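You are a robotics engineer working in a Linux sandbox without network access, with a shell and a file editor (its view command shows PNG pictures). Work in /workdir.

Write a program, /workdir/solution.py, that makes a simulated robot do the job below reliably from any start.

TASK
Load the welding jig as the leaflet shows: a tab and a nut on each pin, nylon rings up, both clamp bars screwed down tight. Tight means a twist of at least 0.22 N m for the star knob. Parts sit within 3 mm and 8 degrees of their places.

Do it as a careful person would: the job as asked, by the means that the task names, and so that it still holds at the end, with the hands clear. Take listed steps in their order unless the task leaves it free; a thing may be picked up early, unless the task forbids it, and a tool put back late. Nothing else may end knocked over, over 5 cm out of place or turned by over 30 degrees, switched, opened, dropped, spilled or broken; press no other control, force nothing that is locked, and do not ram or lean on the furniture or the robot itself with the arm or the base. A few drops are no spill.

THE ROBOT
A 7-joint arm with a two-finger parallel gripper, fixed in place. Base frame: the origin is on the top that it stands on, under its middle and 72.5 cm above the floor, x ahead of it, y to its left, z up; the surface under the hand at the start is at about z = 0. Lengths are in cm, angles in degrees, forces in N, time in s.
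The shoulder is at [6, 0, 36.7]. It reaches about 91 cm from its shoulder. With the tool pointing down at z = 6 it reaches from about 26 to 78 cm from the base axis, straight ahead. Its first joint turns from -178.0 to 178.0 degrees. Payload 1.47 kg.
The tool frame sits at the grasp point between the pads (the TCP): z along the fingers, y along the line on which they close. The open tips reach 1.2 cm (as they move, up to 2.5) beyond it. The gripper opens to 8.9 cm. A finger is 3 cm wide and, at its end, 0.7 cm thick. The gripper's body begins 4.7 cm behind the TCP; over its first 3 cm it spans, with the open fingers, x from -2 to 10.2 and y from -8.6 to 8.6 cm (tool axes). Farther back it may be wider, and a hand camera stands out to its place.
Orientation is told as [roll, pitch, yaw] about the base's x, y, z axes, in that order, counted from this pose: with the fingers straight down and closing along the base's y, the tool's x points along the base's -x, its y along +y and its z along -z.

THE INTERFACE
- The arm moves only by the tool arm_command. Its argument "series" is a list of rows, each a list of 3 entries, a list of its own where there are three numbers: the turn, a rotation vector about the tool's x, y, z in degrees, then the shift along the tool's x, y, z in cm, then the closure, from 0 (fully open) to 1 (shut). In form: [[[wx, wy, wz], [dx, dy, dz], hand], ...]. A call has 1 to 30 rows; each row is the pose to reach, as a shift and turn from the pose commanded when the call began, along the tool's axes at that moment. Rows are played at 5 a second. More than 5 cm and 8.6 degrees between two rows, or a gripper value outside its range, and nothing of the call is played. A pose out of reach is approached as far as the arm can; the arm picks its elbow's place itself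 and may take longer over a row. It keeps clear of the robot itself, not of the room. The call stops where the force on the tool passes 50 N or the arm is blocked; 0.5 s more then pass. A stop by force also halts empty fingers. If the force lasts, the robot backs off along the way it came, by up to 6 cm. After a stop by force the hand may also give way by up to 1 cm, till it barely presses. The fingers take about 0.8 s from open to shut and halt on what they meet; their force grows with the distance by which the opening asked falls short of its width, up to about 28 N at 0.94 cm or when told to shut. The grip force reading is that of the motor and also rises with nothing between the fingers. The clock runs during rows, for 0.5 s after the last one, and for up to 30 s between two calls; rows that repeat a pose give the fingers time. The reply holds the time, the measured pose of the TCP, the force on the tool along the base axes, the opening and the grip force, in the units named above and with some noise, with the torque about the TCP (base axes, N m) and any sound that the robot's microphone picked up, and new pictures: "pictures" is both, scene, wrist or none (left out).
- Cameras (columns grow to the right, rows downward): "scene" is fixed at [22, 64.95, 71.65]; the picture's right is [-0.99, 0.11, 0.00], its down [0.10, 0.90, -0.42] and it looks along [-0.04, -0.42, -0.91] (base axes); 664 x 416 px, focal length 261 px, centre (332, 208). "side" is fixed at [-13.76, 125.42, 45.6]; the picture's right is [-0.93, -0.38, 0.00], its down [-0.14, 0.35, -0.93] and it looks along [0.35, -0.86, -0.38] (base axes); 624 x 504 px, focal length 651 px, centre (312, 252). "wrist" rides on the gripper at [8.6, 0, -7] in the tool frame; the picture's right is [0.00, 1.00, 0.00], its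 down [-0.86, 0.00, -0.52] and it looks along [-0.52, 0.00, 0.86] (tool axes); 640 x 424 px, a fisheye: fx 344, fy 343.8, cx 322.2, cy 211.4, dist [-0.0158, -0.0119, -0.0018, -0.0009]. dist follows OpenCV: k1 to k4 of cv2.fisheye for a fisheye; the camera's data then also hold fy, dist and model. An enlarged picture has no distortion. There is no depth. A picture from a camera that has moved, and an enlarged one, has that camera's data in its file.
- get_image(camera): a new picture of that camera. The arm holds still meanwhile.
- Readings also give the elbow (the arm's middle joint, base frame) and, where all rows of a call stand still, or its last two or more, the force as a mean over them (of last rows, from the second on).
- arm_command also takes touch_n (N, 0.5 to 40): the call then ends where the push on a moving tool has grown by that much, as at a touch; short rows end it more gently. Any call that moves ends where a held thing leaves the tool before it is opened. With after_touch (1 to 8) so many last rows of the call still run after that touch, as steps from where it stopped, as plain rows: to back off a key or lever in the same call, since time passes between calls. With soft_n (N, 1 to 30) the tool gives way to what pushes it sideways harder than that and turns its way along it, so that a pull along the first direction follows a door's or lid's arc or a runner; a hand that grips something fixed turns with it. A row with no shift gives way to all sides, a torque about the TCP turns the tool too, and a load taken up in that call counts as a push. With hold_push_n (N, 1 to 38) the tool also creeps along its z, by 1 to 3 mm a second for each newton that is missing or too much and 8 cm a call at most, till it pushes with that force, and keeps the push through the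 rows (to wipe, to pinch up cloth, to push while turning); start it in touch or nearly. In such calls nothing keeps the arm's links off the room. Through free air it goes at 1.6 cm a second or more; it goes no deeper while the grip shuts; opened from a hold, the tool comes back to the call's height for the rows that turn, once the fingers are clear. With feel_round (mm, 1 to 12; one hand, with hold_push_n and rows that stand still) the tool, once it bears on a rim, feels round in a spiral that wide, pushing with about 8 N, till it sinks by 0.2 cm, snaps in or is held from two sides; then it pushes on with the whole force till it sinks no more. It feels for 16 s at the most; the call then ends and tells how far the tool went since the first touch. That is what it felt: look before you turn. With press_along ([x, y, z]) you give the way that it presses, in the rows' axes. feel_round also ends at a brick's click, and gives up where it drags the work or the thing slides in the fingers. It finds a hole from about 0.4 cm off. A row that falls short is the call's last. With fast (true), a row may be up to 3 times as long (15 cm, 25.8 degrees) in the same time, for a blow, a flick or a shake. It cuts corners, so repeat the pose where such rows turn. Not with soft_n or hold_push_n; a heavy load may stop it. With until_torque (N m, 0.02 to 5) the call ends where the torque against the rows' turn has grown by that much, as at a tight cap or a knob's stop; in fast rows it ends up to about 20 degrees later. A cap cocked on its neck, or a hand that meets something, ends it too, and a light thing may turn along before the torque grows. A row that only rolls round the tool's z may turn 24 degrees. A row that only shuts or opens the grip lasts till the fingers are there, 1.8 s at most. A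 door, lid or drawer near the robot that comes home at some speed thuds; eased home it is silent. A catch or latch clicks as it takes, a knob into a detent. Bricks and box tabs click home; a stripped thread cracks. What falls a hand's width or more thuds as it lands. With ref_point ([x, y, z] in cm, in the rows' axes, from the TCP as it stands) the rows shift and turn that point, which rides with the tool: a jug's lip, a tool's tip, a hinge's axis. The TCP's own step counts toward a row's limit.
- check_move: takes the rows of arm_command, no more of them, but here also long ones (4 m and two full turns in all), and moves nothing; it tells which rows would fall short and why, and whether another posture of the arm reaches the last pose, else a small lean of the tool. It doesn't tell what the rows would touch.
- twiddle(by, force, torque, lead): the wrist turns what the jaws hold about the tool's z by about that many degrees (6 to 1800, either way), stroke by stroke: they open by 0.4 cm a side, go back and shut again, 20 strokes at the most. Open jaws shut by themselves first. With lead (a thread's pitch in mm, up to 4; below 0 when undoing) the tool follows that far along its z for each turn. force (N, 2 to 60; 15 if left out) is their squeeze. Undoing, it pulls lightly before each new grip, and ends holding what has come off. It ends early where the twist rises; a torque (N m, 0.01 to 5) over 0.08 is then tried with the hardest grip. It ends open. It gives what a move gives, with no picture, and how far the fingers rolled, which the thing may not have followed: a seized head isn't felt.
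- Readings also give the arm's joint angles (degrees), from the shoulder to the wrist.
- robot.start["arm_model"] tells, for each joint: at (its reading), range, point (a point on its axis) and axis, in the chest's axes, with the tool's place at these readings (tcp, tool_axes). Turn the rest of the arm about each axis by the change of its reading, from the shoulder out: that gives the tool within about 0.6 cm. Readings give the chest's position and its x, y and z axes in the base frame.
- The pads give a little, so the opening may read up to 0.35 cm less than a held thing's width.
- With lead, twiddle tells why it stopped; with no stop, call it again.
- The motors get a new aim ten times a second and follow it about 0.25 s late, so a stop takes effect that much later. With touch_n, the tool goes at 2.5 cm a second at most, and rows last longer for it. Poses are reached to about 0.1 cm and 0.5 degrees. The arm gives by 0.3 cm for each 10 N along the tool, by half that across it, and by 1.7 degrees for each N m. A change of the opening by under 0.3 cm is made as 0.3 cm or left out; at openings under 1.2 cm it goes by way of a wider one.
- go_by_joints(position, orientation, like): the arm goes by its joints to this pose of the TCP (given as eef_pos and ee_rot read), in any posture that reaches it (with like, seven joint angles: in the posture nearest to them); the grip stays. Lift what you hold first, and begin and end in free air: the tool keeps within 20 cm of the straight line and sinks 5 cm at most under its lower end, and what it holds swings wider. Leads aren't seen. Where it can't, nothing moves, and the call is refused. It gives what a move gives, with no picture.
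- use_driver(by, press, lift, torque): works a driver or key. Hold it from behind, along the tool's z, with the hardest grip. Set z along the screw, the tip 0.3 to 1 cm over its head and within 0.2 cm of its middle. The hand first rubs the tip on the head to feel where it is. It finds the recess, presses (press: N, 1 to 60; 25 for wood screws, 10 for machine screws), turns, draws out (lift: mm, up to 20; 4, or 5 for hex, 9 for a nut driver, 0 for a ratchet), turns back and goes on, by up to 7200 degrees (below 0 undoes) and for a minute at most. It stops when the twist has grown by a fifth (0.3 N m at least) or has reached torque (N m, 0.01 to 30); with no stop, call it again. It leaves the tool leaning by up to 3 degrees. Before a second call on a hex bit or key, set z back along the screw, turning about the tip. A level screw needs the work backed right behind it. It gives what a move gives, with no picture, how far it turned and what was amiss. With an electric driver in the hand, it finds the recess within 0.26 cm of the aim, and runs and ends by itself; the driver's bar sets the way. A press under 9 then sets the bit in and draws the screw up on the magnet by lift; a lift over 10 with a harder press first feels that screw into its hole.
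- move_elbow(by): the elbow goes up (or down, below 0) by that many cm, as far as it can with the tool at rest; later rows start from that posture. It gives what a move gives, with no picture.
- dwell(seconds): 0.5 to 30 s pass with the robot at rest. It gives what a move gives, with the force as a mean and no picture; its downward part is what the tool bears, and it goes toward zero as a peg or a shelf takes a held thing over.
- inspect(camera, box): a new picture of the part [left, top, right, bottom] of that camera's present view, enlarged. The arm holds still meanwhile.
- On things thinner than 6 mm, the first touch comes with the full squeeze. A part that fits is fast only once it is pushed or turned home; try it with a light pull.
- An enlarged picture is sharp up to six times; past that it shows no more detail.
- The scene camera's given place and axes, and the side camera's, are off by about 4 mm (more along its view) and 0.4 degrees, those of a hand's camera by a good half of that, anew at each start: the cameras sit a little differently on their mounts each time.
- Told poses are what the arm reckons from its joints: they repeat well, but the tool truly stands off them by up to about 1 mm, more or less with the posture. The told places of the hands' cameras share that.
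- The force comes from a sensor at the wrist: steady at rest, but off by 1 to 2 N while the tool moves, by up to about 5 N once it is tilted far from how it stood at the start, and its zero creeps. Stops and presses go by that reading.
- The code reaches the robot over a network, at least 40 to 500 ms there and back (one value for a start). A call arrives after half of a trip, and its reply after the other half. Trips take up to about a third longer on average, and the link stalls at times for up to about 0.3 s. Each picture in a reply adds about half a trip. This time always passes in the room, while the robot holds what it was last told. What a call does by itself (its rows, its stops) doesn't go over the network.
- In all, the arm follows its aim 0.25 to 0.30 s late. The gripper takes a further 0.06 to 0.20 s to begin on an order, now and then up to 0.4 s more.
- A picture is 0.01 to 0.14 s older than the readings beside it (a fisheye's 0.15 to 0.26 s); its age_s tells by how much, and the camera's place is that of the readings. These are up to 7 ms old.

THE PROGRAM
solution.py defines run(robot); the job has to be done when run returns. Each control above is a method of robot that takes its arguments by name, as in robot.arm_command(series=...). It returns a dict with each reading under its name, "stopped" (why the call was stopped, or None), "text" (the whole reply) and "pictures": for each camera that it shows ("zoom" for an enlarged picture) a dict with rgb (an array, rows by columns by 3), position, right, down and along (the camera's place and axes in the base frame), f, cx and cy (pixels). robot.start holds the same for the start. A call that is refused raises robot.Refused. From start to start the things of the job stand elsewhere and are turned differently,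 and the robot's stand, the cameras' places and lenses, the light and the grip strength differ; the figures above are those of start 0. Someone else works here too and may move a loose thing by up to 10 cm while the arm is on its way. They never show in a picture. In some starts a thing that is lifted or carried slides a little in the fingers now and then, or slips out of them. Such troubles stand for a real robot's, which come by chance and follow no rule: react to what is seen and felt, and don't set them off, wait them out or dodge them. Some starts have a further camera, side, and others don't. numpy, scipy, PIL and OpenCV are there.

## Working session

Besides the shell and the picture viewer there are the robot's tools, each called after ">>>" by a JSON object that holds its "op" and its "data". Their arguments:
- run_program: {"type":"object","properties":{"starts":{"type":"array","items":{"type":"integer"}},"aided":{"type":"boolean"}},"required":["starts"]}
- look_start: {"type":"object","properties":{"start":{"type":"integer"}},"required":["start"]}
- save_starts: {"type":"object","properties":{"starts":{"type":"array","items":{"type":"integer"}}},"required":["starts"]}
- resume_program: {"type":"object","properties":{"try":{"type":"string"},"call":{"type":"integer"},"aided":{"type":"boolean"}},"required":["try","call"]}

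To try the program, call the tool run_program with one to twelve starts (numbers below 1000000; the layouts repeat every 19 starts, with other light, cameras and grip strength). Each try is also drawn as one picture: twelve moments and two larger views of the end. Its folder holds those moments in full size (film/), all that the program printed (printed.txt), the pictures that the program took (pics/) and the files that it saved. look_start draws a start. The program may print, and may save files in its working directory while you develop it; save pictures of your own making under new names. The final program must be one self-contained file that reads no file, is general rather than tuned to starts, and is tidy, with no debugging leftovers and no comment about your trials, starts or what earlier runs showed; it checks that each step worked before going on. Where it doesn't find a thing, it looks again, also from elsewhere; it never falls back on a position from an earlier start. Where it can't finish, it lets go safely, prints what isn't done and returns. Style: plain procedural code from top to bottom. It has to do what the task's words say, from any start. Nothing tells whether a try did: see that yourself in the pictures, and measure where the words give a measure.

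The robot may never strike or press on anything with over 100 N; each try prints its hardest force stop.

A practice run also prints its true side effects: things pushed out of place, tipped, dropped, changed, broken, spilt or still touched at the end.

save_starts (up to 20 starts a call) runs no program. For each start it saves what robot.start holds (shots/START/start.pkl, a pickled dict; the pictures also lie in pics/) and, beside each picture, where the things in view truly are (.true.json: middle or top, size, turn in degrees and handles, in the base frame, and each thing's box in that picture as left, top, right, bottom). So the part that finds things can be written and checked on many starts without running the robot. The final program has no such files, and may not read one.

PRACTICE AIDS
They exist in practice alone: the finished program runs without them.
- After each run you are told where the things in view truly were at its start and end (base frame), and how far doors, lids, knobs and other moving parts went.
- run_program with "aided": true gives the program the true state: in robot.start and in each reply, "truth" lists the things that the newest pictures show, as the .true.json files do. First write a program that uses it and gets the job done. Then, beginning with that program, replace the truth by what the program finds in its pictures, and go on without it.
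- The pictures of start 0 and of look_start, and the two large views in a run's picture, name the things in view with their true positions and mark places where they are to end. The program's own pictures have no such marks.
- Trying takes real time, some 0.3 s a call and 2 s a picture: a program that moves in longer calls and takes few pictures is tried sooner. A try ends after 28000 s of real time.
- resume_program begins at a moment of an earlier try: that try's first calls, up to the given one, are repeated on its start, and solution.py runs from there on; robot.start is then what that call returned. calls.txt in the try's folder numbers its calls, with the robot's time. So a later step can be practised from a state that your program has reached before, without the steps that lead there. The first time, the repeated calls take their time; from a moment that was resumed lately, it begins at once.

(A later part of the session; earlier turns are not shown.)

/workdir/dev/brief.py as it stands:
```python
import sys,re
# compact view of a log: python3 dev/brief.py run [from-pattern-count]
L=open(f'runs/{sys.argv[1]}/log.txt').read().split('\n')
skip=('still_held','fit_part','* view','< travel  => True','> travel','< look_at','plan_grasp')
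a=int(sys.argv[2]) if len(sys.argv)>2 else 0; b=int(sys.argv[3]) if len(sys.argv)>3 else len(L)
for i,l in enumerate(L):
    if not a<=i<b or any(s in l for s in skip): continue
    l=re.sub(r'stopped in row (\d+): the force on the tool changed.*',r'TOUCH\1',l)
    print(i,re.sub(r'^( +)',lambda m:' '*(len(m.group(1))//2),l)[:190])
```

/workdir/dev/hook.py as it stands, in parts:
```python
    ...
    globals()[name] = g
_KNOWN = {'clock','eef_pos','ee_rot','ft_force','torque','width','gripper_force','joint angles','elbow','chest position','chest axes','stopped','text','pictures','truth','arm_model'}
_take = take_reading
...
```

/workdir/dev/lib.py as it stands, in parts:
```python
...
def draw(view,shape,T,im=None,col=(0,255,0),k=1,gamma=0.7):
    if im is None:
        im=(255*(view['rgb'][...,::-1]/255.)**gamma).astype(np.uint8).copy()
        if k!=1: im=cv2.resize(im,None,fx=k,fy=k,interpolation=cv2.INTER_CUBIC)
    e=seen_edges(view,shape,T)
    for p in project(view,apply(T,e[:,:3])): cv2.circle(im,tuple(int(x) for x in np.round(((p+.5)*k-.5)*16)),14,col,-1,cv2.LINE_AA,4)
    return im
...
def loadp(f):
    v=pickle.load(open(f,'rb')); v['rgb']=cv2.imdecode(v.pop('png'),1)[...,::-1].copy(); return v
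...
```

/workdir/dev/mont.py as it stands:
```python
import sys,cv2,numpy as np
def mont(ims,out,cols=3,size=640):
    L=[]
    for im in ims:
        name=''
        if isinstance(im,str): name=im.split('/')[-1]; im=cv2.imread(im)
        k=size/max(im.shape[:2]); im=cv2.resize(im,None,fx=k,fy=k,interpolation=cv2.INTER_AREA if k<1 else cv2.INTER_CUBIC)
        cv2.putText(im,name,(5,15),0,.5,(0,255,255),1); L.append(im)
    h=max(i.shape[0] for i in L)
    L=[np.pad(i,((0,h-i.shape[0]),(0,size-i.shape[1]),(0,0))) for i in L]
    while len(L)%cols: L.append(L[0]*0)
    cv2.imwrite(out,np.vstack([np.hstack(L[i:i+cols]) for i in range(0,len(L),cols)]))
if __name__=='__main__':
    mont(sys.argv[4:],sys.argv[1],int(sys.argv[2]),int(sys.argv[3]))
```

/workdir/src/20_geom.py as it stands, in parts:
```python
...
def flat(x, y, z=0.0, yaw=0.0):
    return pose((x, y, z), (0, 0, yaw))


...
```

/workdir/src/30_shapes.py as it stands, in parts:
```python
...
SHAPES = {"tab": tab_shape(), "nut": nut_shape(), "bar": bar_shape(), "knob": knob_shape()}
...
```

>>> {"op": "run_program", "data": {"starts": [0,3,7,8,10,11,18], "aided": true}}

```text
start 0: the program ran to its end; ended at 918 s after 377 calls; force stops 0; side effects: none; picture: runs/013_start0/film.png
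truly, at the start (base frame, cm): strap tab middle [12.2, 75.1, 2.3], turned 17.0 degrees; nylon insert nut middle [22.5, -3.3, 0.6], turned -80.0 degrees; strap tab middle [21.1, 77.5, 2.3], turned 12.0 degrees; nylon insert nut middle [31.1, 9.6, 0.6], turned 166.0 degrees; strap tab middle [14.3, 67.4, 2.3], turned 14.0 degrees; nylon insert nut middle [34.2, 49.8, 0.6], turned 24.0 degrees; strap tab middle [23.2, 69.8, 2.3], turned 18.0 degrees; nylon insert nut middle [11.3, 29.7, 0.6], turned -108.0 degrees; clamp bar middle [11.3, 47.1, 0.7], turned -163.0 degrees; clamp bar middle [19.8, 18.7, 0.7], turned 160.0 degrees; star knob middle [31.4, 18.2, 1.4], turned 40.0 degrees; star knob middle [34.5, 30.6, 1.4], turned -124.0 degrees
truly, at the end (base frame, cm): strap tab middle [24.5, 39.5, 3.1], turned 180.0 degrees; nylon insert nut middle [24.6, 31.5, 4.0], turned -30.0 degrees; strap tab middle [24.5, 31.5, 3.1], turned 0.0 degrees; nylon insert nut middle [24.6, 39.5, 4.0], turned -150.0 degrees; strap tab middle [24.5, 48.5, 3.1], turned 0.0 degrees; nylon insert nut middle [24.6, 56.5, 4.0], turned 30.0 degrees; strap tab middle [24.5, 56.5, 3.1], turned 0.0 degrees; nylon insert nut middle [24.6, 48.5, 4.0], turned -90.0 degrees; clamp bar middle [26.6, 52.6, 4.1], turned -90.0 degrees; clamp bar middle [26.6, 35.5, 4.1], turned -90.0 degrees; star knob middle [26.6, 35.5, 6.1], turned 42.0 degrees; star knob middle [26.6, 52.5, 6.1], turned -141.0 degrees; leaflet middle [52.3, 40.9, 13.3], turned -101.0 degrees; parts board middle [17.7, 72.5, 1.0], turned -75.0 degrees
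The jig is loaded and both knobs are tight.
clock 918.0 views 83

start 3: the program ran to its end; ended at 208 s after 154 calls; force stops 0; side effects: none; picture: runs/013_start3/film.png
truly, at the start (base frame, cm): strap tab middle [65.7, 43.7, 2.3], turned -75.0 degrees; nylon insert nut middle [49.3, 10.5, 0.6], turned 47.0 degrees; strap tab middle [67.8, 34.7, 2.3], turned -80.0 degrees; nylon insert nut middle [39.2, 24.7, 0.6], turned 1.0 degrees; strap tab middle [57.9, 41.8, 2.3], turned -78.0 degrees; nylon insert nut middle [22.4, 4.5, 0.6], turned -21.0 degrees; strap tab middle [60.0, 32.9, 2.3], turned -74.0 degrees; nylon insert nut middle [37.8, -10.2, 0.6], turned -134.0 degrees; clamp bar middle [17.6, -5.4, 0.7], turned -107.0 degrees; clamp bar middle [28.5, -8.7, 0.7], turned -132.0 degrees; star knob middle [24.5, -24.3, 1.4], turned 111.0 degrees; star knob middle [31.6, -15.0, 1.4], turned 75.0 degrees; parts board middle [62.8, 38.3, 1.0], turned -167.0 degrees
truly, at the end (base frame, cm): strap tab middle [38.2, 10.6, 3.1], turned -45.0 degrees; nylon insert nut middle [49.3, 10.5, 0.6], turned 47.0 degrees; strap tab middle [67.8, 34.7, 2.3], turned -80.0 degrees; nylon insert nut middle [39.2, 24.7, 0.6], turned 1.0 degrees; strap tab middle [44.5, 17.0, 3.1], turned -45.0 degrees; nylon insert nut middle [22.4, 4.5, 0.6], turned -21.0 degrees; strap tab middle [50.2, 22.6, 3.1], turned 135.0 degrees; nylon insert nut middle [37.8, -10.2, 0.6], turned -134.0 degrees; clamp bar middle [17.6, -5.4, 0.7], turned -107.0 degrees; clamp bar middle [28.5, -8.7, 0.7], turned -132.0 degrees; star knob middle [24.5, -24.3, 1.4], turned 111.0 degrees; star knob middle [31.6, -15.0, 1.4], turned 75.0 degrees; leaflet middle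 [63.7, -4.9, 13.3], turned -135.0 degrees; parts board middle [62.8, 38.3, 1.0], turned -167.0 degrees
Not done: the tab at 12.5 cm along the jig isn't in place.
clock 208.0 views 37

start 7: the program ran to its end; ended at 599 s after 456 calls; force stops 0; side effects: none; picture: runs/013_start7/film.png
truly, at the start (base frame, cm): strap tab middle [54.8, 24.0, 2.3], turned -47.0 degrees; nylon insert nut middle [21.0, -26.5, 0.6], turned -84.0 degrees; strap tab middle [60.8, 17.1, 2.3], turned -52.0 degrees; nylon insert nut middle [30.9, -33.1, 0.6], turned 178.0 degrees; strap tab middle [48.7, 18.8, 2.3], turned -50.0 degrees; nylon insert nut middle [27.7, 5.4, 0.6], turned 121.0 degrees; strap tab middle [54.7, 11.9, 2.3], turned -46.0 degrees; nylon insert nut middle [20.0, -16.2, 0.6], turned 34.0 degrees; clamp bar middle [45.0, -11.0, 0.7], turned -126.0 degrees; clamp bar middle [13.4, -26.7, 0.7], turned 141.0 degrees; star knob middle [8.3, -39.0, 1.4], turned -115.0 degrees; star knob middle [31.2, -18.7, 1.4], turned 157.0 degrees; leaflet middle [57.9, -18.8, 13.3], turned -140.0 degrees; carton of torch cups middle [28.6, -54.1, 4.5], turned -139.0 degrees
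truly, at the end (base frame, cm): strap tab middle [43.2, 8.7, 4.3], turned -53.0 degrees; nylon insert nut middle [21.0, -26.5, 0.6], turned -84.0 degrees; strap tab middle [34.5, 15.4, 0.3], turned 8.0 degrees; nylon insert nut middle [30.9, -33.1, 0.6], turned 178.0 degrees; strap tab middle [43.1, 8.5, 3.1], turned -46.0 degrees; nylon insert nut middle [27.7, 5.4, 0.6], turned 121.0 degrees; strap tab middle [43.1, 8.6, 3.7], turned -48.0 degrees; nylon insert nut middle [20.0, -16.2, 0.6], turned 34.0 degrees; clamp bar middle [45.0, -11.0, 0.7], turned -126.0 degrees; clamp bar middle [13.4, -26.7, 0.7], turned 141.0 degrees; star knob middle [8.3, -39.0, 1.4], turned -115.0 degrees; star knob middle [31.2, -18.7, 1.4], turned 157.0 degrees; parts board middle [54.7, 17.9, 1.0], turned -139.0 degrees
Not done: the tab at -12.5 cm along the jig isn't in place.
clock 598.7 views 169

start 8: the program ran to its end; ended at 697 s after 374 calls; force stops 0; side effects: none; picture: runs/013_start8/film.png
truly, at the start (base frame, cm): strap tab middle [18.8, 17.8, 2.3], turned 33.0 degrees; nylon insert nut middle [41.5, -21.4, 0.6], turned -166.0 degrees; strap tab middle [26.7, 22.4, 2.3], turned 28.0 degrees; nylon insert nut middle [13.9, -59.0, 0.6], turned -98.0 degrees; strap tab middle [22.9, 10.9, 2.3], turned 30.0 degrees; nylon insert nut middle [13.7, -23.7, 0.6], turned -106.0 degrees; strap tab middle [30.8, 15.5, 2.3], turned 34.0 degrees; nylon insert nut middle [16.8, -18.8, 0.6], turned 48.0 degrees; clamp bar middle [28.0, -49.6, 0.7], turned -173.0 degrees; clamp bar middle [31.3, -42.6, 0.7], turned 3.0 degrees; star knob middle [15.3, -53.7, 1.4], turned -113.0 degrees; star knob middle [10.3, -37.2, 1.4], turned -146.0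 degrees; leaflet middle [55.9, -16.4, 13.3], turned -87.0 degrees
truly, at the end (base frame, cm): strap tab middle [24.5, -20.6, 3.1], turned 0.0 degrees; nylon insert nut middle [24.5, -20.5, 4.0], turned -150.0 degrees; strap tab middle [24.5, -28.5, 3.1], turned 0.0 degrees; nylon insert nut middle [24.5, -28.6, 4.0], turned -90.0 degrees; strap tab middle [24.5, -3.5, 3.1], turned -1.0 degrees; nylon insert nut middle [24.5, -11.6, 4.0], turned -30.0 degrees; strap tab middle [24.5, -11.5, 3.1], turned 0.0 degrees; nylon insert nut middle [24.5, -3.5, 4.0], turned 30.0 degrees; clamp bar middle [26.5, -24.6, 4.1], turned 90.0 degrees; clamp bar middle [26.5, -7.5, 4.1], turned 90.0 degrees; star knob middle [26.5, -7.5, 6.1], turned -79.0 degrees; star knob middle [10.7, -37.7, 1.4], turned -128.0 degrees; parts board middle [24.8, 16.7, 1.0], turned -59.0 degrees; leaflet middle [55.9, -16.4, 13.3], turned -87.0 degrees
Not done: the knob at 8.5 cm along the jig isn't in place.
clock 696.9 views 94

start 10: the program ran to its end; ended at 311 s after 174 calls; force stops 0; side effects: none; picture: runs/013_start10/film.png
truly, at the start (base frame, cm): strap tab middle [21.9, 54.2, 2.3], turned -26.0 degrees; nylon insert nut middle [35.4, 11.0, 0.6], turned 120.0 degrees; strap tab middle [30.0, 49.8, 2.3], turned -31.0 degrees; nylon insert nut middle [15.4, -19.0, 0.6], turned 137.0 degrees; strap tab middle [18.1, 47.1, 2.3], turned -29.0 degrees; nylon insert nut middle [39.3, 10.3, 0.6], turned 178.0 degrees; strap tab middle [26.2, 42.8, 2.3], turned -25.0 degrees; nylon insert nut middle [33.8, 17.2, 0.6], turned -163.0 degrees; clamp bar middle [28.2, -32.5, 0.7], turned 82.0 degrees; clamp bar middle [38.5, -3.0, 0.7], turned -91.0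 degrees; star knob middle [32.2, -17.2, 1.4], turned 178.0 degrees; star knob middle [40.9, -14.5, 1.4], turned -148.0 degrees; leaflet middle [55.0, 15.2, 13.3], turned -83.0 degrees
truly, at the end (base frame, cm): strap tab middle [24.5, 18.5, 3.1], turned -180.0 degrees; nylon insert nut middle [35.4, 11.0, 0.6], turned 120.0 degrees; strap tab middle [21.4, 22.3, 1.9], turned -6.0 degrees; nylon insert nut middle [15.4, -19.0, 0.6], turned 137.0 degrees; strap tab middle [18.2, 47.1, 2.3], turned -29.0 degrees; nylon insert nut middle [39.3, 10.3, 0.6], turned 178.0 degrees; strap tab middle [24.5, 26.5, 3.1], turned 0.0 degrees; nylon insert nut middle [33.8, 17.2, 0.6], turned -163.0 degrees; clamp bar middle [28.2, -32.5, 0.7], turned 82.0 degrees; clamp bar middle [38.5, -3.0, 0.7], turned -91.0 degrees; star knob middle [32.2, -17.2, 1.4], turned 178.0 degrees; star knob middle [40.9, -14.5, 1.4], turned -148.0 degrees; leaflet middle [55.0, 15.2, 13.3], turned -83.0 degrees; parts board middle [24.0, 48.5, 1.0], turned -118.0 degrees
Not done: the tab at 4.5 cm along the jig isn't in place.
clock 310.9 views 49

start 11: the program ran to its end; ended at 229 s after 150 calls; force stops 0; side effects: none; picture: runs/013_start11/film.png
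truly, at the start (base frame, cm): strap tab middle [74.9, -29.2, 2.3], turned -90.0 degrees; nylon insert nut middle [1.1, -26.4, 0.6], turned 94.0 degrees; strap tab middle [74.5, -38.3, 2.3], turned -95.0 degrees; nylon insert nut middle [17.2, -17.0, 0.6], turned -99.0 degrees; strap tab middle [66.9, -28.9, 2.3], turned -93.0 degrees; nylon insert nut middle [37.7, -5.0, 0.6], turned 152.0 degrees; strap tab middle [66.5, -38.1, 2.3], turned -89.0 degrees; nylon insert nut middle [4.6, -24.0, 0.6], turned 179.0 degrees; clamp bar middle [27.7, -28.2, 0.7], turned -12.0 degrees; clamp bar middle [6.4, -34.6, 0.7], turned 105.0 degrees; star knob middle [-9.1, -14.8, 1.4], turned -180.0 degrees; star knob middle [11.6, -17.4, 1.4], turned 49.0 degrees; leaflet middle [38.8, -46.4, 13.3], turned 172.0 degrees
truly, at the end (base frame, cm): strap tab middle [34.5, -19.5, 3.1], turned -90.0 degrees; nylon insert nut middle [1.1, -26.4, 0.6], turned 94.0 degrees; strap tab middle [74.5, -38.3, 2.3], turned -95.0 degrees; nylon insert nut middle [17.2, -17.0, 0.6], turned -99.0 degrees; strap tab middle [51.5, -19.5, 3.1], turned -90.0 degrees; nylon insert nut middle [37.7, -5.0, 0.6], turned 152.0 degrees; strap tab middle [43.5, -19.5, 3.1], turned -90.0 degrees; nylon insert nut middle [4.6, -24.0, 0.6], turned 179.0 degrees; clamp bar middle [27.7, -28.2, 0.7], turned -12.0 degrees; clamp bar middle [6.4, -34.6, 0.7], turned 105.0 degrees; star knob middle [-9.1, -14.8, 1.4], turned -180.0 degrees; star knob middle [11.6, -17.4, 1.4], turned 49.0 degrees; leaflet middle [38.8, -46.4, 13.3], turned 172.0 degrees; parts board middle [70.7, -33.6, 1.0], turned 178.0 degrees
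Not done: the tab at 12.5 cm along the jig isn't in place.
clock 228.8 views 38

start 18: the program ran to its end; ended at 931 s after 447 calls; force stops 0; side effects: none; picture: runs/013_start18/film.png
truly, at the start (base frame, cm): strap tab middle [63.5, 52.7, 2.3], turned -59.0 degrees; nylon insert nut middle [30.6, 18.0, 0.6], turned 57.0 degrees; strap tab middle [68.0, 44.7, 2.3], turned -64.0 degrees; nylon insert nut middle [27.1, 2.5, 0.6], turned 79.0 degrees; strap tab middle [56.5, 48.8, 2.3], turned -62.0 degrees; nylon insert nut middle [37.2, -2.5, 0.6], turned 169.0 degrees; strap tab middle [61.0, 40.8, 2.3], turned -58.0 degrees; nylon insert nut middle [15.7, -6.6, 0.6], turned 35.0 degrees; clamp bar middle [28.4, -7.4, 0.7], turned -111.0 degrees; clamp bar middle [28.1, -22.7, 0.7], turned 75.0 degrees; star knob middle [19.7, -1.1, 1.4], turned 89.0 degrees; star knob middle [42.5, -15.6, 1.4], turned -13.0 degrees
truly, at the end (base frame, cm): strap tab middle [36.1, 8.4, 3.1], turned -45.0 degrees; nylon insert nut middle [53.7, 26.1, 4.0], turned 46.0 degrees; strap tab middle [41.7, 14.2, 3.1], turned -45.0 degrees; nylon insert nut middle [48.1, 20.5, 4.0], turned 105.0 degrees; strap tab middle [48.1, 20.6, 3.1], turned -45.0 degrees; nylon insert nut middle [41.7, 14.2, 4.0], turned -135.0 degrees; strap tab middle [53.7, 26.2, 3.1], turned -45.0 degrees; nylon insert nut middle [36.1, 8.4, 4.0], turned 105.0 degrees; clamp bar middle [52.4, 21.9, 4.1], turned -135.0 degrees; clamp bar middle [40.3, 9.9, 4.1], turned -135.0 degrees; star knob middle [40.3, 9.9, 6.1], turned 73.0 degrees; star knob middle [52.4, 21.9, 6.1], turned 9.0 degrees; leaflet middle [63.8, 2.2, 13.3], turned -143.0 degrees
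The jig is loaded and both knobs are tight.
clock 930.5 views 90
```

```bash
cd /workdir && for s in 3 11; do echo == $s; n=$(grep -n "> fill" runs/013_start$s/log.txt | tail -1 | cut -d: -f1); tail -n +$n runs/013_start$s/log.txt | cut -c1-230 | head -8; grep -h find_cartons runs/013_start$s/log.txt | cut -c1-20; done; echo == 7;  n=$(grep -n "> fill" runs/013_start7/log.txt | head -1 | cut -d: -f1); python3 dev/brief.py 013_start7 $((n+50)) $((n+85)); grep -h -o "KEY [a-z_ ]*:" runs/013*/log.txt | sort | uniq -c
```

```text
== 3
> fill tab [32.43 4.97 3.10 | az -44.9 lean 0.0]
  > pick <tab [46.76 19.21 2.30 | az 135.1 lean 0.0]> [32.43 4.97 3.10 | az -44.9 lean 0.0]
    - plan_grasp <tab [46.76 19.21 2.30 | az 135.1 lean 0.0]> [32.43 4.97 3.10 | az -44.9 lean 0.0] => None 
  < pick  => False 
  > pick <tab [46.76 19.21 2.30 | az 135.1 lean 0.0]> [32.43 4.97 3.10 | az -44.9 lean 0.0]
    - plan_grasp <tab [46.76 19.21 2.30 | az 135.1 lean 0.0]> [32.43 4.97 3.10 | az -44.9 lean 0.0] => None 
  < pick  => False 
  > pick <tab [46.76 19.21 2.30 | az 135.1 lean 0.0]> [32.43 4.97 3.10 | az -44.9 lean 0.0]
  - find_cartons (vi
== 11
> fill tab [26.37 -19.56 3.10 | az -90.0 lean 0.0]
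  > pick <tab [38.99 -20.68 2.30 | az 0.0 lean 0.0]> [26.37 -19.56 3.10 | az -90.0 lean 0.0]
    - plan_grasp <tab [38.99 -20.68 2.30 | az 0.0 lean 0.0]> [26.37 -19.56 3.10 | az -90.0 lean 0.0] => None 
  < pick  => False 
  > pick <tab [38.99 -20.68 2.30 | az 0.0 lean 0.0]> [26.37 -19.56 3.10 | az -90.0 lean 0.0]
    - plan_grasp <tab [38.99 -20.68 2.30 | az 0.0 lean 0.0]> [26.37 -19.56 3.10 | az -90.0 lean 0.0] => None 
  < pick  => False 
  > pick <tab [38.99 -20.68 2.30 | az 0.0 lean 0.0]> [26.37 -19.56 3.10 | az -90.0 lean 0.0]
  - find_cartons (vi
== 7
152       . t87 [32.88 18.92 12.35 | az 131.1 lean 21.1] w8.87 F [0.1, 0.0, -0.2] M [0.02, 0.04, 0.0] J [113, -55, -100, 149, -54, 46, -70]  g0 KEY mean force: [0.08, 0.08, -0.23] KEY joints all
159     - identify tab [11.75 16.39 2.30 | az 88.7 lean 0.0] True => None 
163     - identify tab [9.88 14.50 0.30 | az 93.3 lean 0.0] True => None 
167     - identify tab [44.59 13.54 2.30 | az 126.8 lean 0.0] True => None 
168     > look_at [36.99 10.79  0.  ] 22 12 (-68.67)
170       . t96 [34.72 16.07 12.36 | az -24.4 lean 20.7] w8.87 F [0.0, -0.1, 0.0] M [0.0, -0.02, 0.0] J [175, -33, -117, 146, 98, -49, -29]  g0 KEY joints allow a turn about the tool's z of: [20
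171       . t98 [35.37 15.27 12.38 | az -68.7 lean 21.1] w8.87 F [-0.2, -0.2, 0.0] M [0.0, -0.06, 0.0] J [175, -48, -118, 129, 110, -66, -5]  g0 KEY mean force: [-0.12, -0.27, 0.12] KEY joints a
178     - identify tab [40.22 5.89 2.30 | az 134.9 lean 0.0] True => None 
182     - identify tab [57.79 14.40 2.30 | az 131.2 lean 0.0] True => None 
186     - identify tab [50.22 19.55 2.30 | az 39.2 lean 0.0] True => None 
     20 KEY fingers rolled:
    363 KEY mean force:
     20 KEY strokes:
      5 KEY the tool went since the first touch:
```

```bash
cd /workdir && sed -i "s/_KNOWN = {/_KNOWN = {'mean force', \"joints allow a turn about the tool's z of\", /" dev/hook.py && sed -i "s/    l=re.sub(r'stopped in row/    l=re.sub(r' KEY (mean force|joints allow)[^K]*','',l); l=re.sub(r'stopped in row/" dev/brief.py && n=$(grep -n "> fill" runs/013_start7/log.txt | head -1 | cut -d: -f1); python3 dev/brief.py 013_start7 $((n)) $((n+45)); grep -B2 "identify tab" runs/013_start3/log.txt | sed 's/(\[.*=>/=>/' | cut -c1-150 | head -24
```

```text
102  > pick <tab [48.72 18.65 2.30 | az 129.9 lean 0.0]> [43.22 8.52 3.10 | az -45.0 lean 0.0]
105    . t60 [48.73 18.63 8.07 | az 129.9 lean 0.1] w5.60 F [-0.1, -0.1, -0.1] M [0.0, -0.01, 0.0] J [148, -44, -126, 124, -57, 41, -67]  g0KEY joints allow a turn about the tool's z of: [260.0,
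109   - look_again <tab [48.72 18.65 2.30 | az 129.9 lean 0.0]> => True 
111   . t61 [48.81 18.88 8.07 | az 129.9 lean 0.1] w5.60 F [-0.1, -0.3, 0.1] M [0.05, -0.02, 0.0] J [149, -44, -126, 124, -57, 42, -66]  g0
112   . t63 [48.73 18.84 6.10 | az 129.4 lean 0.1] w5.60 F [-0.2, 0.0, -0.2] M [-0.02, -0.04, 0.0] J [151, -46, -129, 123, -60, 40, -64]  g0
113   . t65 [48.84 18.90 4.10 | az 129.9 lean 0.1] w5.60 F [0.0, 0.0, 0.1] M [0.0, -0.01, 0.0] J [153, -49, -131, 122, -63, 39, -63]  g0
114   . t67 [48.81 18.91 4.08 | az 129.9 lean 0.1] w4.00 F [0.2, 0.0, 0.4] M [0.02, 0.02, 0.0] J [153, -49, -131, 122, -63, 39, -63]  g28KEY joints allow a turn about the tool's z of: [250.0, -1
115   . t68 [48.74 18.87 8.10 | az 129.9 lean 0.1] w4.00 F [0.2, 0.3, -1.0] M [-0.04, 0.02, 0.0] J [149, -44, -126, 124, -57, 42, -66]  g28
117  < pick  => True 
118  > put_on_seat [43.22 8.52 3.10 | az -45.0 lean 0.0]
120    . t71 [43.25 8.53 8.33 | az 135.1 lean 0.1] w2.15 F [-0.1, -0.2, 0.0] M [0.04, -0.02, 0.0] J [126, -34, -121, 141, -60, 34, -79] stopped in row 9: the held thing left the tool; the comman
121   < travel  => False 
123  < put_on_seat  => False 
124  > set_down [43.22 8.52 3.10 | az -45.0 lean 0.0]
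126   - plan_set_down [43.22 8.52 3.10 | az -45.0 lean 0.0] => [34.40 17.31 2.50 | az 31.5 lean 0.0] 
128    . t76 [34.44 17.31 6.47 | az 31.6 lean 0.1] w0.00 F [-0.1, -0.1, 0.3] M [0.01, -0.02, -0.01] J [159, -22, -138, 151, -53, 18, 39]  g23
130   > lose <tab [48.77 18.87 2.30 | az 129.6 lean 0.0]> [34.44 17.31  6.47]
131    > seek_parts [34.44 17.31  0.  ]
132     > look_at [34.44 17.31  0.  ] 26 12 None
134       . t81 [32.51 13.13 16.46 | az 66.6 lean 21.3] w8.87 F [-0.1, 0.1, -0.2] M [0.0, -0.01, -0.03] J [71, -40, -77, 171, -60, 22, -14]  g0KEY joints allow a turn about the tool's z of: [260
141     - identify tab [38.38 7.68 2.30 | az 133.3 lean 0.0] True => None 
145     - identify tab [57.71 14.70 2.30 | az 130.3 lean 0.0] True => None 
  - fit_part view3 tab => ([57.62 41.78 2.30 | az 102.6 lean 0.0], 0.72) 
  - fit_part view3 tab => ([58.12 43.44 0.30 | az 102.5 lean 0.0], 0.44) 
  - identify tab [57.67 41.85 2.30 | az 102.3 lean 0.0] False => [57.62 41.78 2.30 | az 102.6 lean 0.0] 
--
  - fit_part view4 tab => ([46.76 19.21 2.30 | az 135.1 lean 0.0], 0.58) 
  - fit_part view4 tab => ([46.79 19.75 0.30 | az 127.4 lean 0.0], 0.00) 
  - identify tab [46.70 19.34 2.30 | az 135.4 lean 0.0] False => [46.76 19.21 2.30 | az 135.1 lean 0.0] 
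--
  - fit_part view10 tab => ([59.62 32.72 2.30 | az 106.3 lean 0.0], 0.67) 
  - fit_part view10 tab => ([59.11 32.79 0.30 | az 106.5 lean 0.0], 0.45) 
  - identify tab [59.57 32.78 2.30 | az 105.8 lean 0.0] False => [59.62 32.72 2.30 | az 106.3 lean 0.0] 
--
  - fit_part view11 tab => ([65.30 43.56 2.30 | az 105.5 lean 0.0], 0.78) 
  - fit_part view11 tab => ([65.12 44.42 0.30 | az 105.6 lean 0.0], 0.43) 
  - identify tab [65.31 43.71 2.30 | az 105.0 lean 0.0] False => [65.30 43.56 2.30 | az 105.5 lean 0.0] 
```

```bash
cd /workdir && for s in 0 3 7 8 10 11 18; do echo "== $s picks $(grep -c '< pick  => True' runs/013_start$s/log.txt)"; grep -n "left the tool" runs/013_start$s/log.txt | cut -c1-150; done;  n=$(grep -n "> fill" runs/013_start10/log.txt | tail -1 | cut -d: -f1); python3 dev/brief.py 013_start10 $((n)) $((n+70)) | cut -c1-175
```

```text
== 0 picks 14
== 3 picks 5
== 7 picks 6
121:      . t71 [43.25 8.53 8.33 | az 135.1 lean 0.1] w2.15 F [-0.1, -0.2, 0.0] M [0.04, -0.02, 0.0] J [126, -34, -121, 141, -60, 34, -79] stopped in 
231:      . t125 [43.17 8.52 8.39 | az -45.3 lean 0.2] w1.71 F [0.3, 0.0, 0.2] M [0.01, 0.03, 0.01] J [145, -58, -113, 121, 108, -55, -60] stopped in 
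646:    . t353 [43.20 8.50 8.86 | az -45.0 lean 0.2] w2.96 F [0.2, 0.2, 0.0] M [-0.04, 0.03, -0.01] J [6, 14, 5, 147, -5, 17, 61] stopped in row 4: th
1094:      . t584 [35.00 17.04 8.98 | az 27.8 lean 2.0] w0.00 F [-0.1, 0.3, 0.3] M [-0.04, -0.01, -0.02] J [-6, 11, 32, 153, -19, 19, 16] stopped in r
== 8 picks 11
526:    . t394 [10.15 -37.08 8.00 | az -90.1 lean 19.9] w0.00 F [0.3, 0.0, 0.2] M [0.01, 0.03, 0.0] J [33, -48, -118, 127, -47, 60, 39] stopped in row
== 10 picks 6
201:    . t142 [18.22 47.01 7.76 | az 60.9 lean 0.1] w0.00 F [0.5, -0.2, 0.2] M [0.02, 0.04, 0.0] J [105, 33, -28, 122, 31, 30, -7] stopped in row 4: 
265:      . t196 [24.48 18.39 10.95 | az 179.9 lean 0.6] w0.00 F [-0.5, 0.0, 0.2] M [0.0, -0.07, 0.0] J [71, -7, -30, 170, -12, 16, -127] stopped in r
== 11 picks 4
== 18 picks 15
408  > pick <tab [24.43 21.96 2.30 | az -0.1 lean 0.0]> [24.53 9.42 3.10 | az 0.0 lean 0.0]
410  < pick  => False 
411  > pick <tab [21.26 22.22 2.30 | az 174.1 lean 0.0]> [24.53 9.42 3.10 | az 0.0 lean 0.0]
413  < pick  => False 
414  > pick <tab [24.43 21.96 2.30 | az -0.1 lean 0.0]> [24.53 9.42 3.10 | az 0.0 lean 0.0]
416  < pick  => False 
417  > pick <tab [21.26 22.22 2.30 | az 174.1 lean 0.0]> [24.53 9.42 3.10 | az 0.0 lean 0.0]
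419  < pick  => False 
420  > pick <tab [24.43 21.96 2.30 | az -0.1 lean 0.0]> [24.53 9.42 3.10 | az 0.0 lean 0.0]
422  < pick  => False 
423  > pick <tab [21.26 22.22 2.30 | az 174.1 lean 0.0]> [24.53 9.42 3.10 | az 0.0 lean 0.0]
425  < pick  => False 
426  > pick <tab [24.43 21.96 2.30 | az -0.1 lean 0.0]> [24.53 9.42 3.10 | az 0.0 lean 0.0]
428  < pick  => False 
429  > pick <tab [21.26 22.22 2.30 | az 174.1 lean 0.0]> [24.53 9.42 3.10 | az 0.0 lean 0.0]
431  < pick  => False 
432  > pick <tab [24.43 21.96 2.30 | az -0.1 lean 0.0]> [24.53 9.42 3.10 | az 0.0 lean 0.0]
434  < pick  => False 
435  > pick <tab [21.26 22.22 2.30 | az 174.1 lean 0.0]> [24.53 9.42 3.10 | az 0.0 lean 0.0]
437  < pick  => False 
438 < fill  => None (6.8s)
439 . t311 [24.42 18.52 18.06 | az -0.1 lean 0.3] w4.68 F [0.2, -0.3, 0.2] M [0.04, 0.03, -0.01] J [82, -33, -43, 167, -34, 43, 69]  g0
440 
```

```bash
cd /workdir && python3 dev/brief.py 013_start10 188 204 | cut -c1-165; echo; python3 dev/brief.py 013_start10 240 270 | cut -c1-165; echo; python3 dev/brief.py 013_start8 515 530 | cut -c1-165; grep -n "identify" runs/013_start8/log.txt | tail -12 | cut -c1-140; for s in 7 8 10; do grep "left the tool" runs/013_start$s/log.txt | grep -o "KEY [a-z ]*:.\{0,40\}" | grep -v "joints\|mean"; done
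```

```text
188    ! check 12 would fall short: row 9, 10, 11, 12 (row 9: joint 1 at its end (1 is at the shoulder); short by 2.6 cm and 7.0 degrees; another posture of the arm 
189    ! check 12 would fall short: row 8, 9, 10, 11, 12 (row 8: joint 1 at its end (1 is at the shoulder); short by 0.6 cm and 2.0 degrees; another posture of the a
190    . t131 [17.85 47.29 7.88 | az 60.8 lean 0.3] w7.35 F [0.2, 0.0, 0.2] M [0.0, 0.01, 0.0] J [106, 33, -29, 122, 32, 31, -8]  g0
194   - look_again <tab [17.95 47.31 2.30 | az 150.6 lean 0.0]> => True 
196   . t134 [18.17 47.07 7.89 | az 60.7 lean 0.4] w7.35 F [0.1, -0.3, 0.1] M [0.05, 0.0, 0.0] J [106, 33, -29, 123, 32, 30, -8]  g0
197   . t136 [18.17 47.10 5.89 | az 60.7 lean 0.4] w7.35 F [0.3, 0.2, 0.5] M [-0.01, 0.03, 0.0] J [104, 36, -27, 122, 34, 28, -9]  g0
198   . t138 [18.21 47.12 3.84 | az 61.2 lean 0.2] w7.35 F [0.2, 0.0, 0.2] M [-0.01, 0.02, 0.0] J [102, 39, -24, 120, 35, 27, -10]  g0
199   . t140 [18.16 47.12 3.84 | az 61.2 lean 0.2] w5.80 F [-0.2, -0.1, 0.8] M [-0.01, -0.06, 0.0] J [102, 39, -24, 121, 35, 26, -10]  g24KEY joints allow a turn abo
200   . t142 [18.22 47.01 7.76 | az 60.9 lean 0.1] w0.00 F [0.5, -0.2, 0.2] M [0.02, 0.04, 0.0] J [105, 33, -28, 122, 31, 30, -7] stopped in row 4: the held thing le
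201   > lose <tab [18.19 47.13 2.30 | az 150.8 lean 0.0]> [18.22 47.01  7.76]
202    > seek_parts [18.22 47.01  0.  ]
203     > look_at [18.22 47.01  0.  ] 26 12 None

240   . t172 [12.02 31.52 3.60 | az 79.3 lean 0.2] w5.80 F [0.1, -0.2, -0.9] M [0.03, 0.0, 0.01] J [99, 22, -10, 153, 45, 5, -34]  g24
241   . t175 [12.04 31.51 2.17 | az 79.2 lean 0.2] w5.80 F [-0.2, -0.2, 0.4] M [0.05, -0.06, 0.0] J [94, 25, -4, 152, 48, 2, -37] TOUCH12
243   . t177 [12.04 31.51 2.17 | az 79.2 lean 0.2] w7.33 F [-0.1, -0.5, 0.2] M [0.06, -0.03, 0.0] J [94, 25, -4, 152, 48, 2, -37]  g0KEY joints allow a turn about th
244   . t179 [12.07 31.42 6.22 | az 79.2 lean 0.2] w7.33 F [0.1, -0.3, 0.3] M [0.05, 0.0, 0.0] J [108, 16, -21, 156, 35, 9, -26]  g0
245  < set_down  => True 
246  > pick <tab [12.01 31.48 0.30 | az 168.9 lean 0.0]> [24.52 18.42 3.10 | az 0.0 lean 0.0]
249    . t184 [12.08 31.49 6.50 | az 168.8 lean 0.4] w5.61 F [0.1, -0.4, 0.3] M [0.06, 0.01, 0.0] J [87, 13, -5, 157, 10, 9, -97]  g0KEY joints allow a turn about th
253   - look_again <tab [12.01 31.48 0.30 | az 168.9 lean 0.0]> => True 
255   . t186 [12.07 31.49 6.50 | az 169.3 lean 0.2] w5.61 F [-0.2, -0.2, 0.2] M [0.02, -0.05, 0.0] J [88, 13, -6, 158, 9, 8, -96]  g0
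256   . t188 [12.04 31.45 4.50 | az 169.3 lean 0.2] w5.61 F [0.1, -0.6, 0.4] M [0.07, 0.0, 0.0] J [85, 18, -3, 157, 10, 4, -97]  g0
257   . t190 [12.06 31.45 2.50 | az 169.3 lean 0.5] w5.61 F [0.0, -0.2, 0.5] M [0.02, -0.02, 0.0] J [80, 23, 1, 155, 11, 0, -99]  g0
258   . t192 [12.07 31.46 2.51 | az 169.3 lean 0.5] w3.99 F [-0.2, -0.3, 0.4] M [0.03, -0.05, 0.0] J [80, 23, 1, 155, 11, 0, -99]  g24KEY joints allow a turn about t
259   . t193 [12.00 31.41 6.51 | az 169.2 lean 0.1] w3.99 F [0.2, -0.3, -0.8] M [0.04, 0.01, 0.0] J [88, 13, -6, 158, 11, 8, -98]  g24
261  < pick  => True 
262  > put_on_seat [24.52 18.42 3.10 | az 0.0 lean 0.0]
264    . t196 [24.48 18.39 10.95 | az 179.9 lean 0.6] w0.00 F [-0.5, 0.0, 0.2] M [0.0, -0.07, 0.0] J [71, -7, -30, 170, -12, 16, -127] stopped in row 10: the held th
265   < travel  => False 
266   > lose <tab [12.05 31.46 0.30 | az 169.2 lean 0.0]> [24.48 18.39 10.95]
267    > seek_parts [24.48 18.39  0.  ]
268     > look_at [24.48 18.39  0.  ] 26 12 None

515    . t384 [9.86 -36.82 7.80 | az -89.8 lean 20.2] w5.16 F [0.4, 0.1, 0.4] M [-0.01, 0.05, 0.01] J [33, -48, -118, 127, -47, 61, 39]  g0KEY joints allow a turn ab
519   - look_again <knob [9.81 -37.03 1.35 | az 34.3 lean 0.0]> => True 
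521   . t388 [10.28 -37.10 7.92 | az -89.8 lean 20.2] w5.16 F [0.5, 0.3, 0.4] M [-0.05, 0.06, 0.0] J [34, -49, -118, 126, -47, 61, 39]  g0
522   . t389 [10.22 -37.11 5.82 | az -89.8 lean 20.3] w5.16 F [0.5, 0.1, 0.5] M [-0.02, 0.05, 0.01] J [36, -51, -121, 125, -49, 59, 40]  g0
523   . t391 [10.27 -37.06 4.04 | az -90.2 lean 20.2] w5.16 F [0.3, 0.4, 0.1] M [-0.05, 0.03, 0.0] J [38, -53, -124, 125, -51, 58, 41]  g0
524   . t393 [10.25 -37.05 4.06 | az -90.1 lean 20.0] w3.60 F [0.3, 0.2, 1.1] M [-0.06, 0.06, 0.0] J [37, -53, -124, 125, -51, 57, 41]  g28KEY joints allow a turn ab
525   . t394 [10.15 -37.08 8.00 | az -90.1 lean 19.9] w0.00 F [0.3, 0.0, 0.2] M [0.01, 0.03, 0.0] J [33, -48, -118, 127, -47, 60, 39] stopped in row 4: the held thin
526   > lose <knob [10.20 -37.28 1.35 | az 34.0 lean 0.0]> [ 10.15 -37.08   8.  ]
527    > seek_parts [ 10.15 -37.08   0.  ]
528     > look_at [ 10.15 -37.08   0.  ] 26 12 None
552:        - identify knob [11.45 -37.56 1.35 | az 39.9 lean 0.0] True => None 
556:        - identify knob [11.46 -37.48 1.35 | az 37.0 lean 0.0] True => None 
567:        - identify knob [10.13 -38.14 1.35 | az 31.2 lean 0.0] True => None 
571:        - identify knob [10.54 -37.69 1.35 | az 22.2 lean 0.0] True => None 
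581:        - identify knob [10.85 -37.99 1.35 | az 40.9 lean 0.0] True => None 
585:        - identify knob [10.93 -37.77 1.35 | az 36.4 lean 0.0] True => None 
595:        - identify knob [10.77 -38.54 1.35 | az 34.7 lean 0.0] True => None 
599:        - identify knob [10.97 -39.14 1.35 | az 33.8 lean 0.0] True => None 
615:        - identify knob [11.54 -37.68 1.35 | az 26.9 lean 0.0] True => None 
619:        - identify knob [11.93 -37.80 1.35 | az 27.7 lean 0.0] True => None 
641:        - identify knob [12.91 -36.28 1.35 | az 36.6 lean 0.0] True => None 
671:        - identify knob [25.36 12.39 1.35 | az -3.9 lean 0.0] True => None 
```

View /workdir/runs/013_start10/film.png

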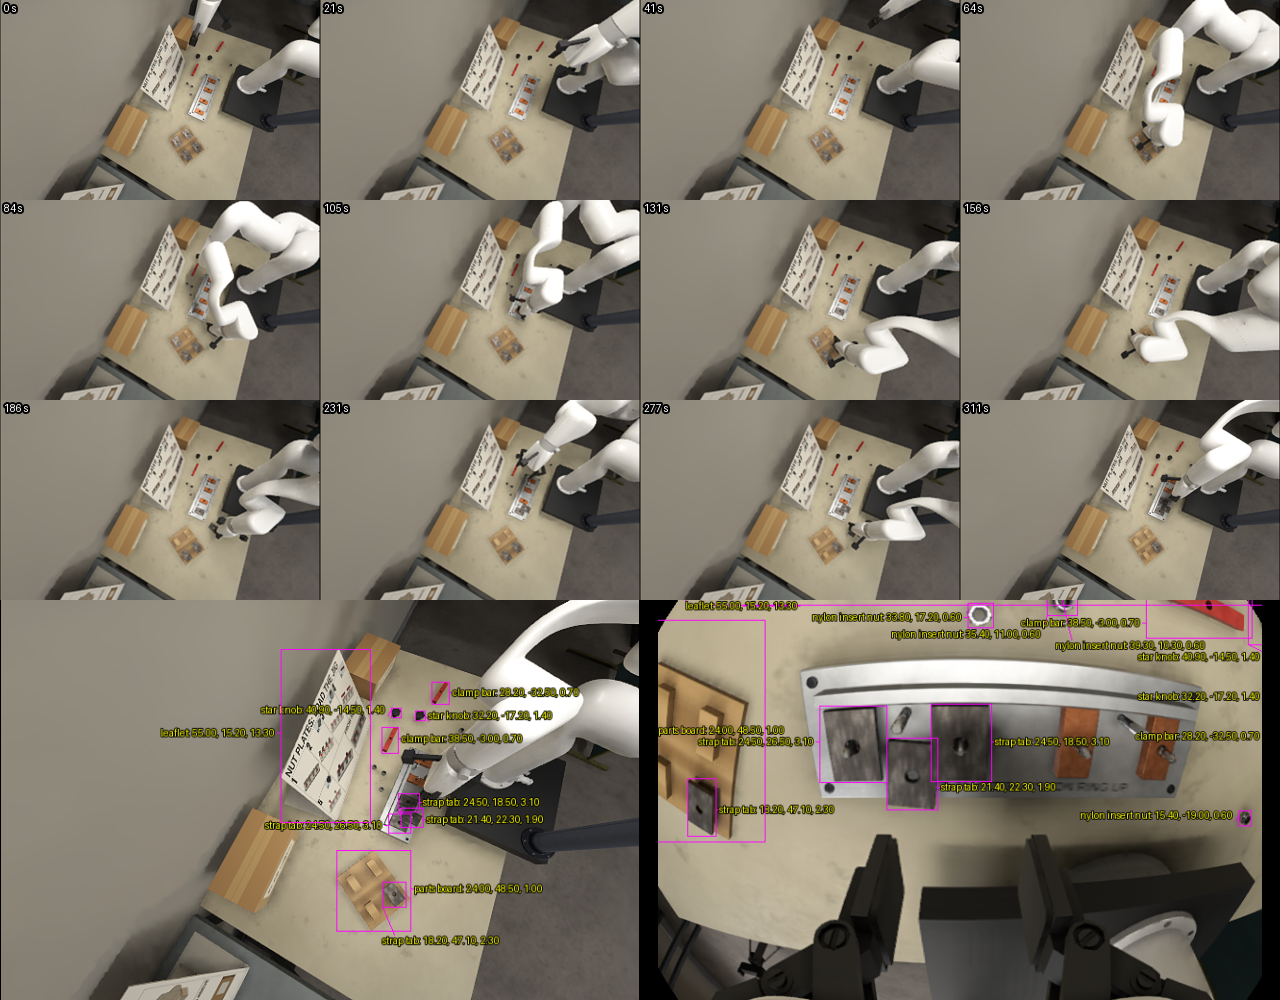

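```bash
cd /workdir && sed -n 546,556p runs/013_start8/log.txt | sed 's/(\[.*=>/=>/' | cut -c1-150; grep -n "view" runs/013_start8/log.txt | sed -n '/^5[23]/p' | cut -c1-60 | head -8; grep -h "fit_part.*knob" runs/013_start{0,18,8}/log.txt | sed 's/(\[.*=>/=>/' | awk '{print $NF}' | head -30 | tr '\n' ' '; for r in 121 231 646 1094; do echo; awk -v r=$r 'NR<=r && NR>r-14 && /^ *\. t/' runs/013_start7/log.txt | cut -c1-75 | tail -4; done
```

```text
          < travel  => True 
        < look_at  => True 
        * view65 f344
        * view66 f1510
        - fit_part view66 knob => ([11.42 -37.56 1.35 | az 39.6 lean 0.0], 0.48) 
        - fit_part view66 knob => ([11.06 -37.67 1.35 | az 32.8 lean 0.0], 0.30) 
        - identify knob [11.45 -37.56 1.35 | az 39.9 lean 0.0] True => None 
        * view67 f1510
        - fit_part view67 knob => ([11.42 -37.56 1.35 | az 39.8 lean 0.0], 0.48) 
        - fit_part view67 knob => ([11.13 -37.74 1.35 | az 38.8 lean 0.0], 0.31) 
        - identify knob [11.46 -37.48 1.35 | az 37.0 lean 0.0] True => None 
53:  * view13 f2110
534:        * view62 f344
535:        * view63 f1693
536:        - fit_part view63 knob ([10.85 -37.78 1.35 | az 
537:        - fit_part view63 knob ([10.85 -37.78 1.35 | az 
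539:        * view64 f1695
0.70) 0.68) 0.69) 0.73) 0.69) 0.60) 0.65) 0.67) 0.69) 0.68) 0.67) 0.62) 0.73) 0.72) 0.36) 0.35) 0.36) 0.31) 0.48) 0.30) 0.48) 0.31) 0.33) 0.30) 0.33) 0.30) 0.41) 0.35) 0.39) 0.34) 
    . t65 [48.84 18.90 4.10 | az 129.9 lean 0.1] w5.60 F [0.0, 0.0, 0.1] M 
    . t67 [48.81 18.91 4.08 | az 129.9 lean 0.1] w4.00 F [0.2, 0.0, 0.4] M 
    . t68 [48.74 18.87 8.10 | az 129.9 lean 0.1] w4.00 F [0.2, 0.3, -1.0] M
      . t71 [43.25 8.53 8.33 | az 135.1 lean 0.1] w2.15 F [-0.1, -0.2, 0.0]

    . t119 [54.72 11.86 4.06 | az -46.4 lean 0.1] w5.60 F [-0.4, 0.1, 0.2] 
    . t121 [54.75 11.82 4.09 | az -46.4 lean 0.1] w4.00 F [0.3, 0.2, 0.2] M
    . t122 [54.73 11.85 8.06 | az -46.4 lean 0.1] w4.00 F [-0.1, 0.1, -1.2]
      . t125 [43.17 8.52 8.39 | az -45.3 lean 0.2] w1.71 F [0.3, 0.0, 0.2] 

        . t346 [43.13 8.39 8.11 | az -45.0 lean 0.2] w4.00 F [0.1, 0.3, -0.
        . t347 [43.17 8.49 7.90 | az -45.5 lean 0.3] w4.00 F [0.2, 0.1, -1.
      . t351 [43.20 8.48 6.48 | az -45.0 lean 0.2] w4.00 F [0.5, 0.4, 0.5] 
    . t353 [43.20 8.50 8.86 | az -45.0 lean 0.2] w2.96 F [0.2, 0.2, 0.0] M 

        . t576 [43.24 8.35 8.03 | az -44.9 lean 1.0] w4.00 F [-0.1, 0.2, -0
      . t579 [43.34 8.40 7.34 | az -44.9 lean 0.9] w4.00 F [-0.3, 0.4, 0.4]
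    . t580 [43.29 8.36 9.04 | az -45.0 lean 1.5] w4.00 F [0.0, 0.5, -0.9] M
      . t584 [35.00 17.04 8.98 | az 27.8 lean 2.0] w0.00 F [-0.1, 0.3, 0.3]
```

```bash
cd /workdir && cat > tmp/t.py <<'E'
exec(open('dev/lib.py').read())
L=[]
for n in (63,66,71):
    v=loadp(f'runs/013_start8/v{n:03d}.pkl')
    L.append((255*(v['rgb'][...,::-1]/255.)**0.6).astype(np.uint8))
for n in (63,66,71):
    v=loadp(f'runs/013_start8/v{n:03d}.pkl')
    L.append(draw(v,SHAPES['knob'],flat(10.7,-37.7,1.35,-128),gamma=.6))
L=[cv2.resize(i,(400,400)) for i in L]
cv2.imwrite('tmp/a.png',np.vstack([np.hstack(L[:3]),np.hstack(L[3:])]))
E
timeout 100 python3 tmp/t.py
```

```text
(no output)
```

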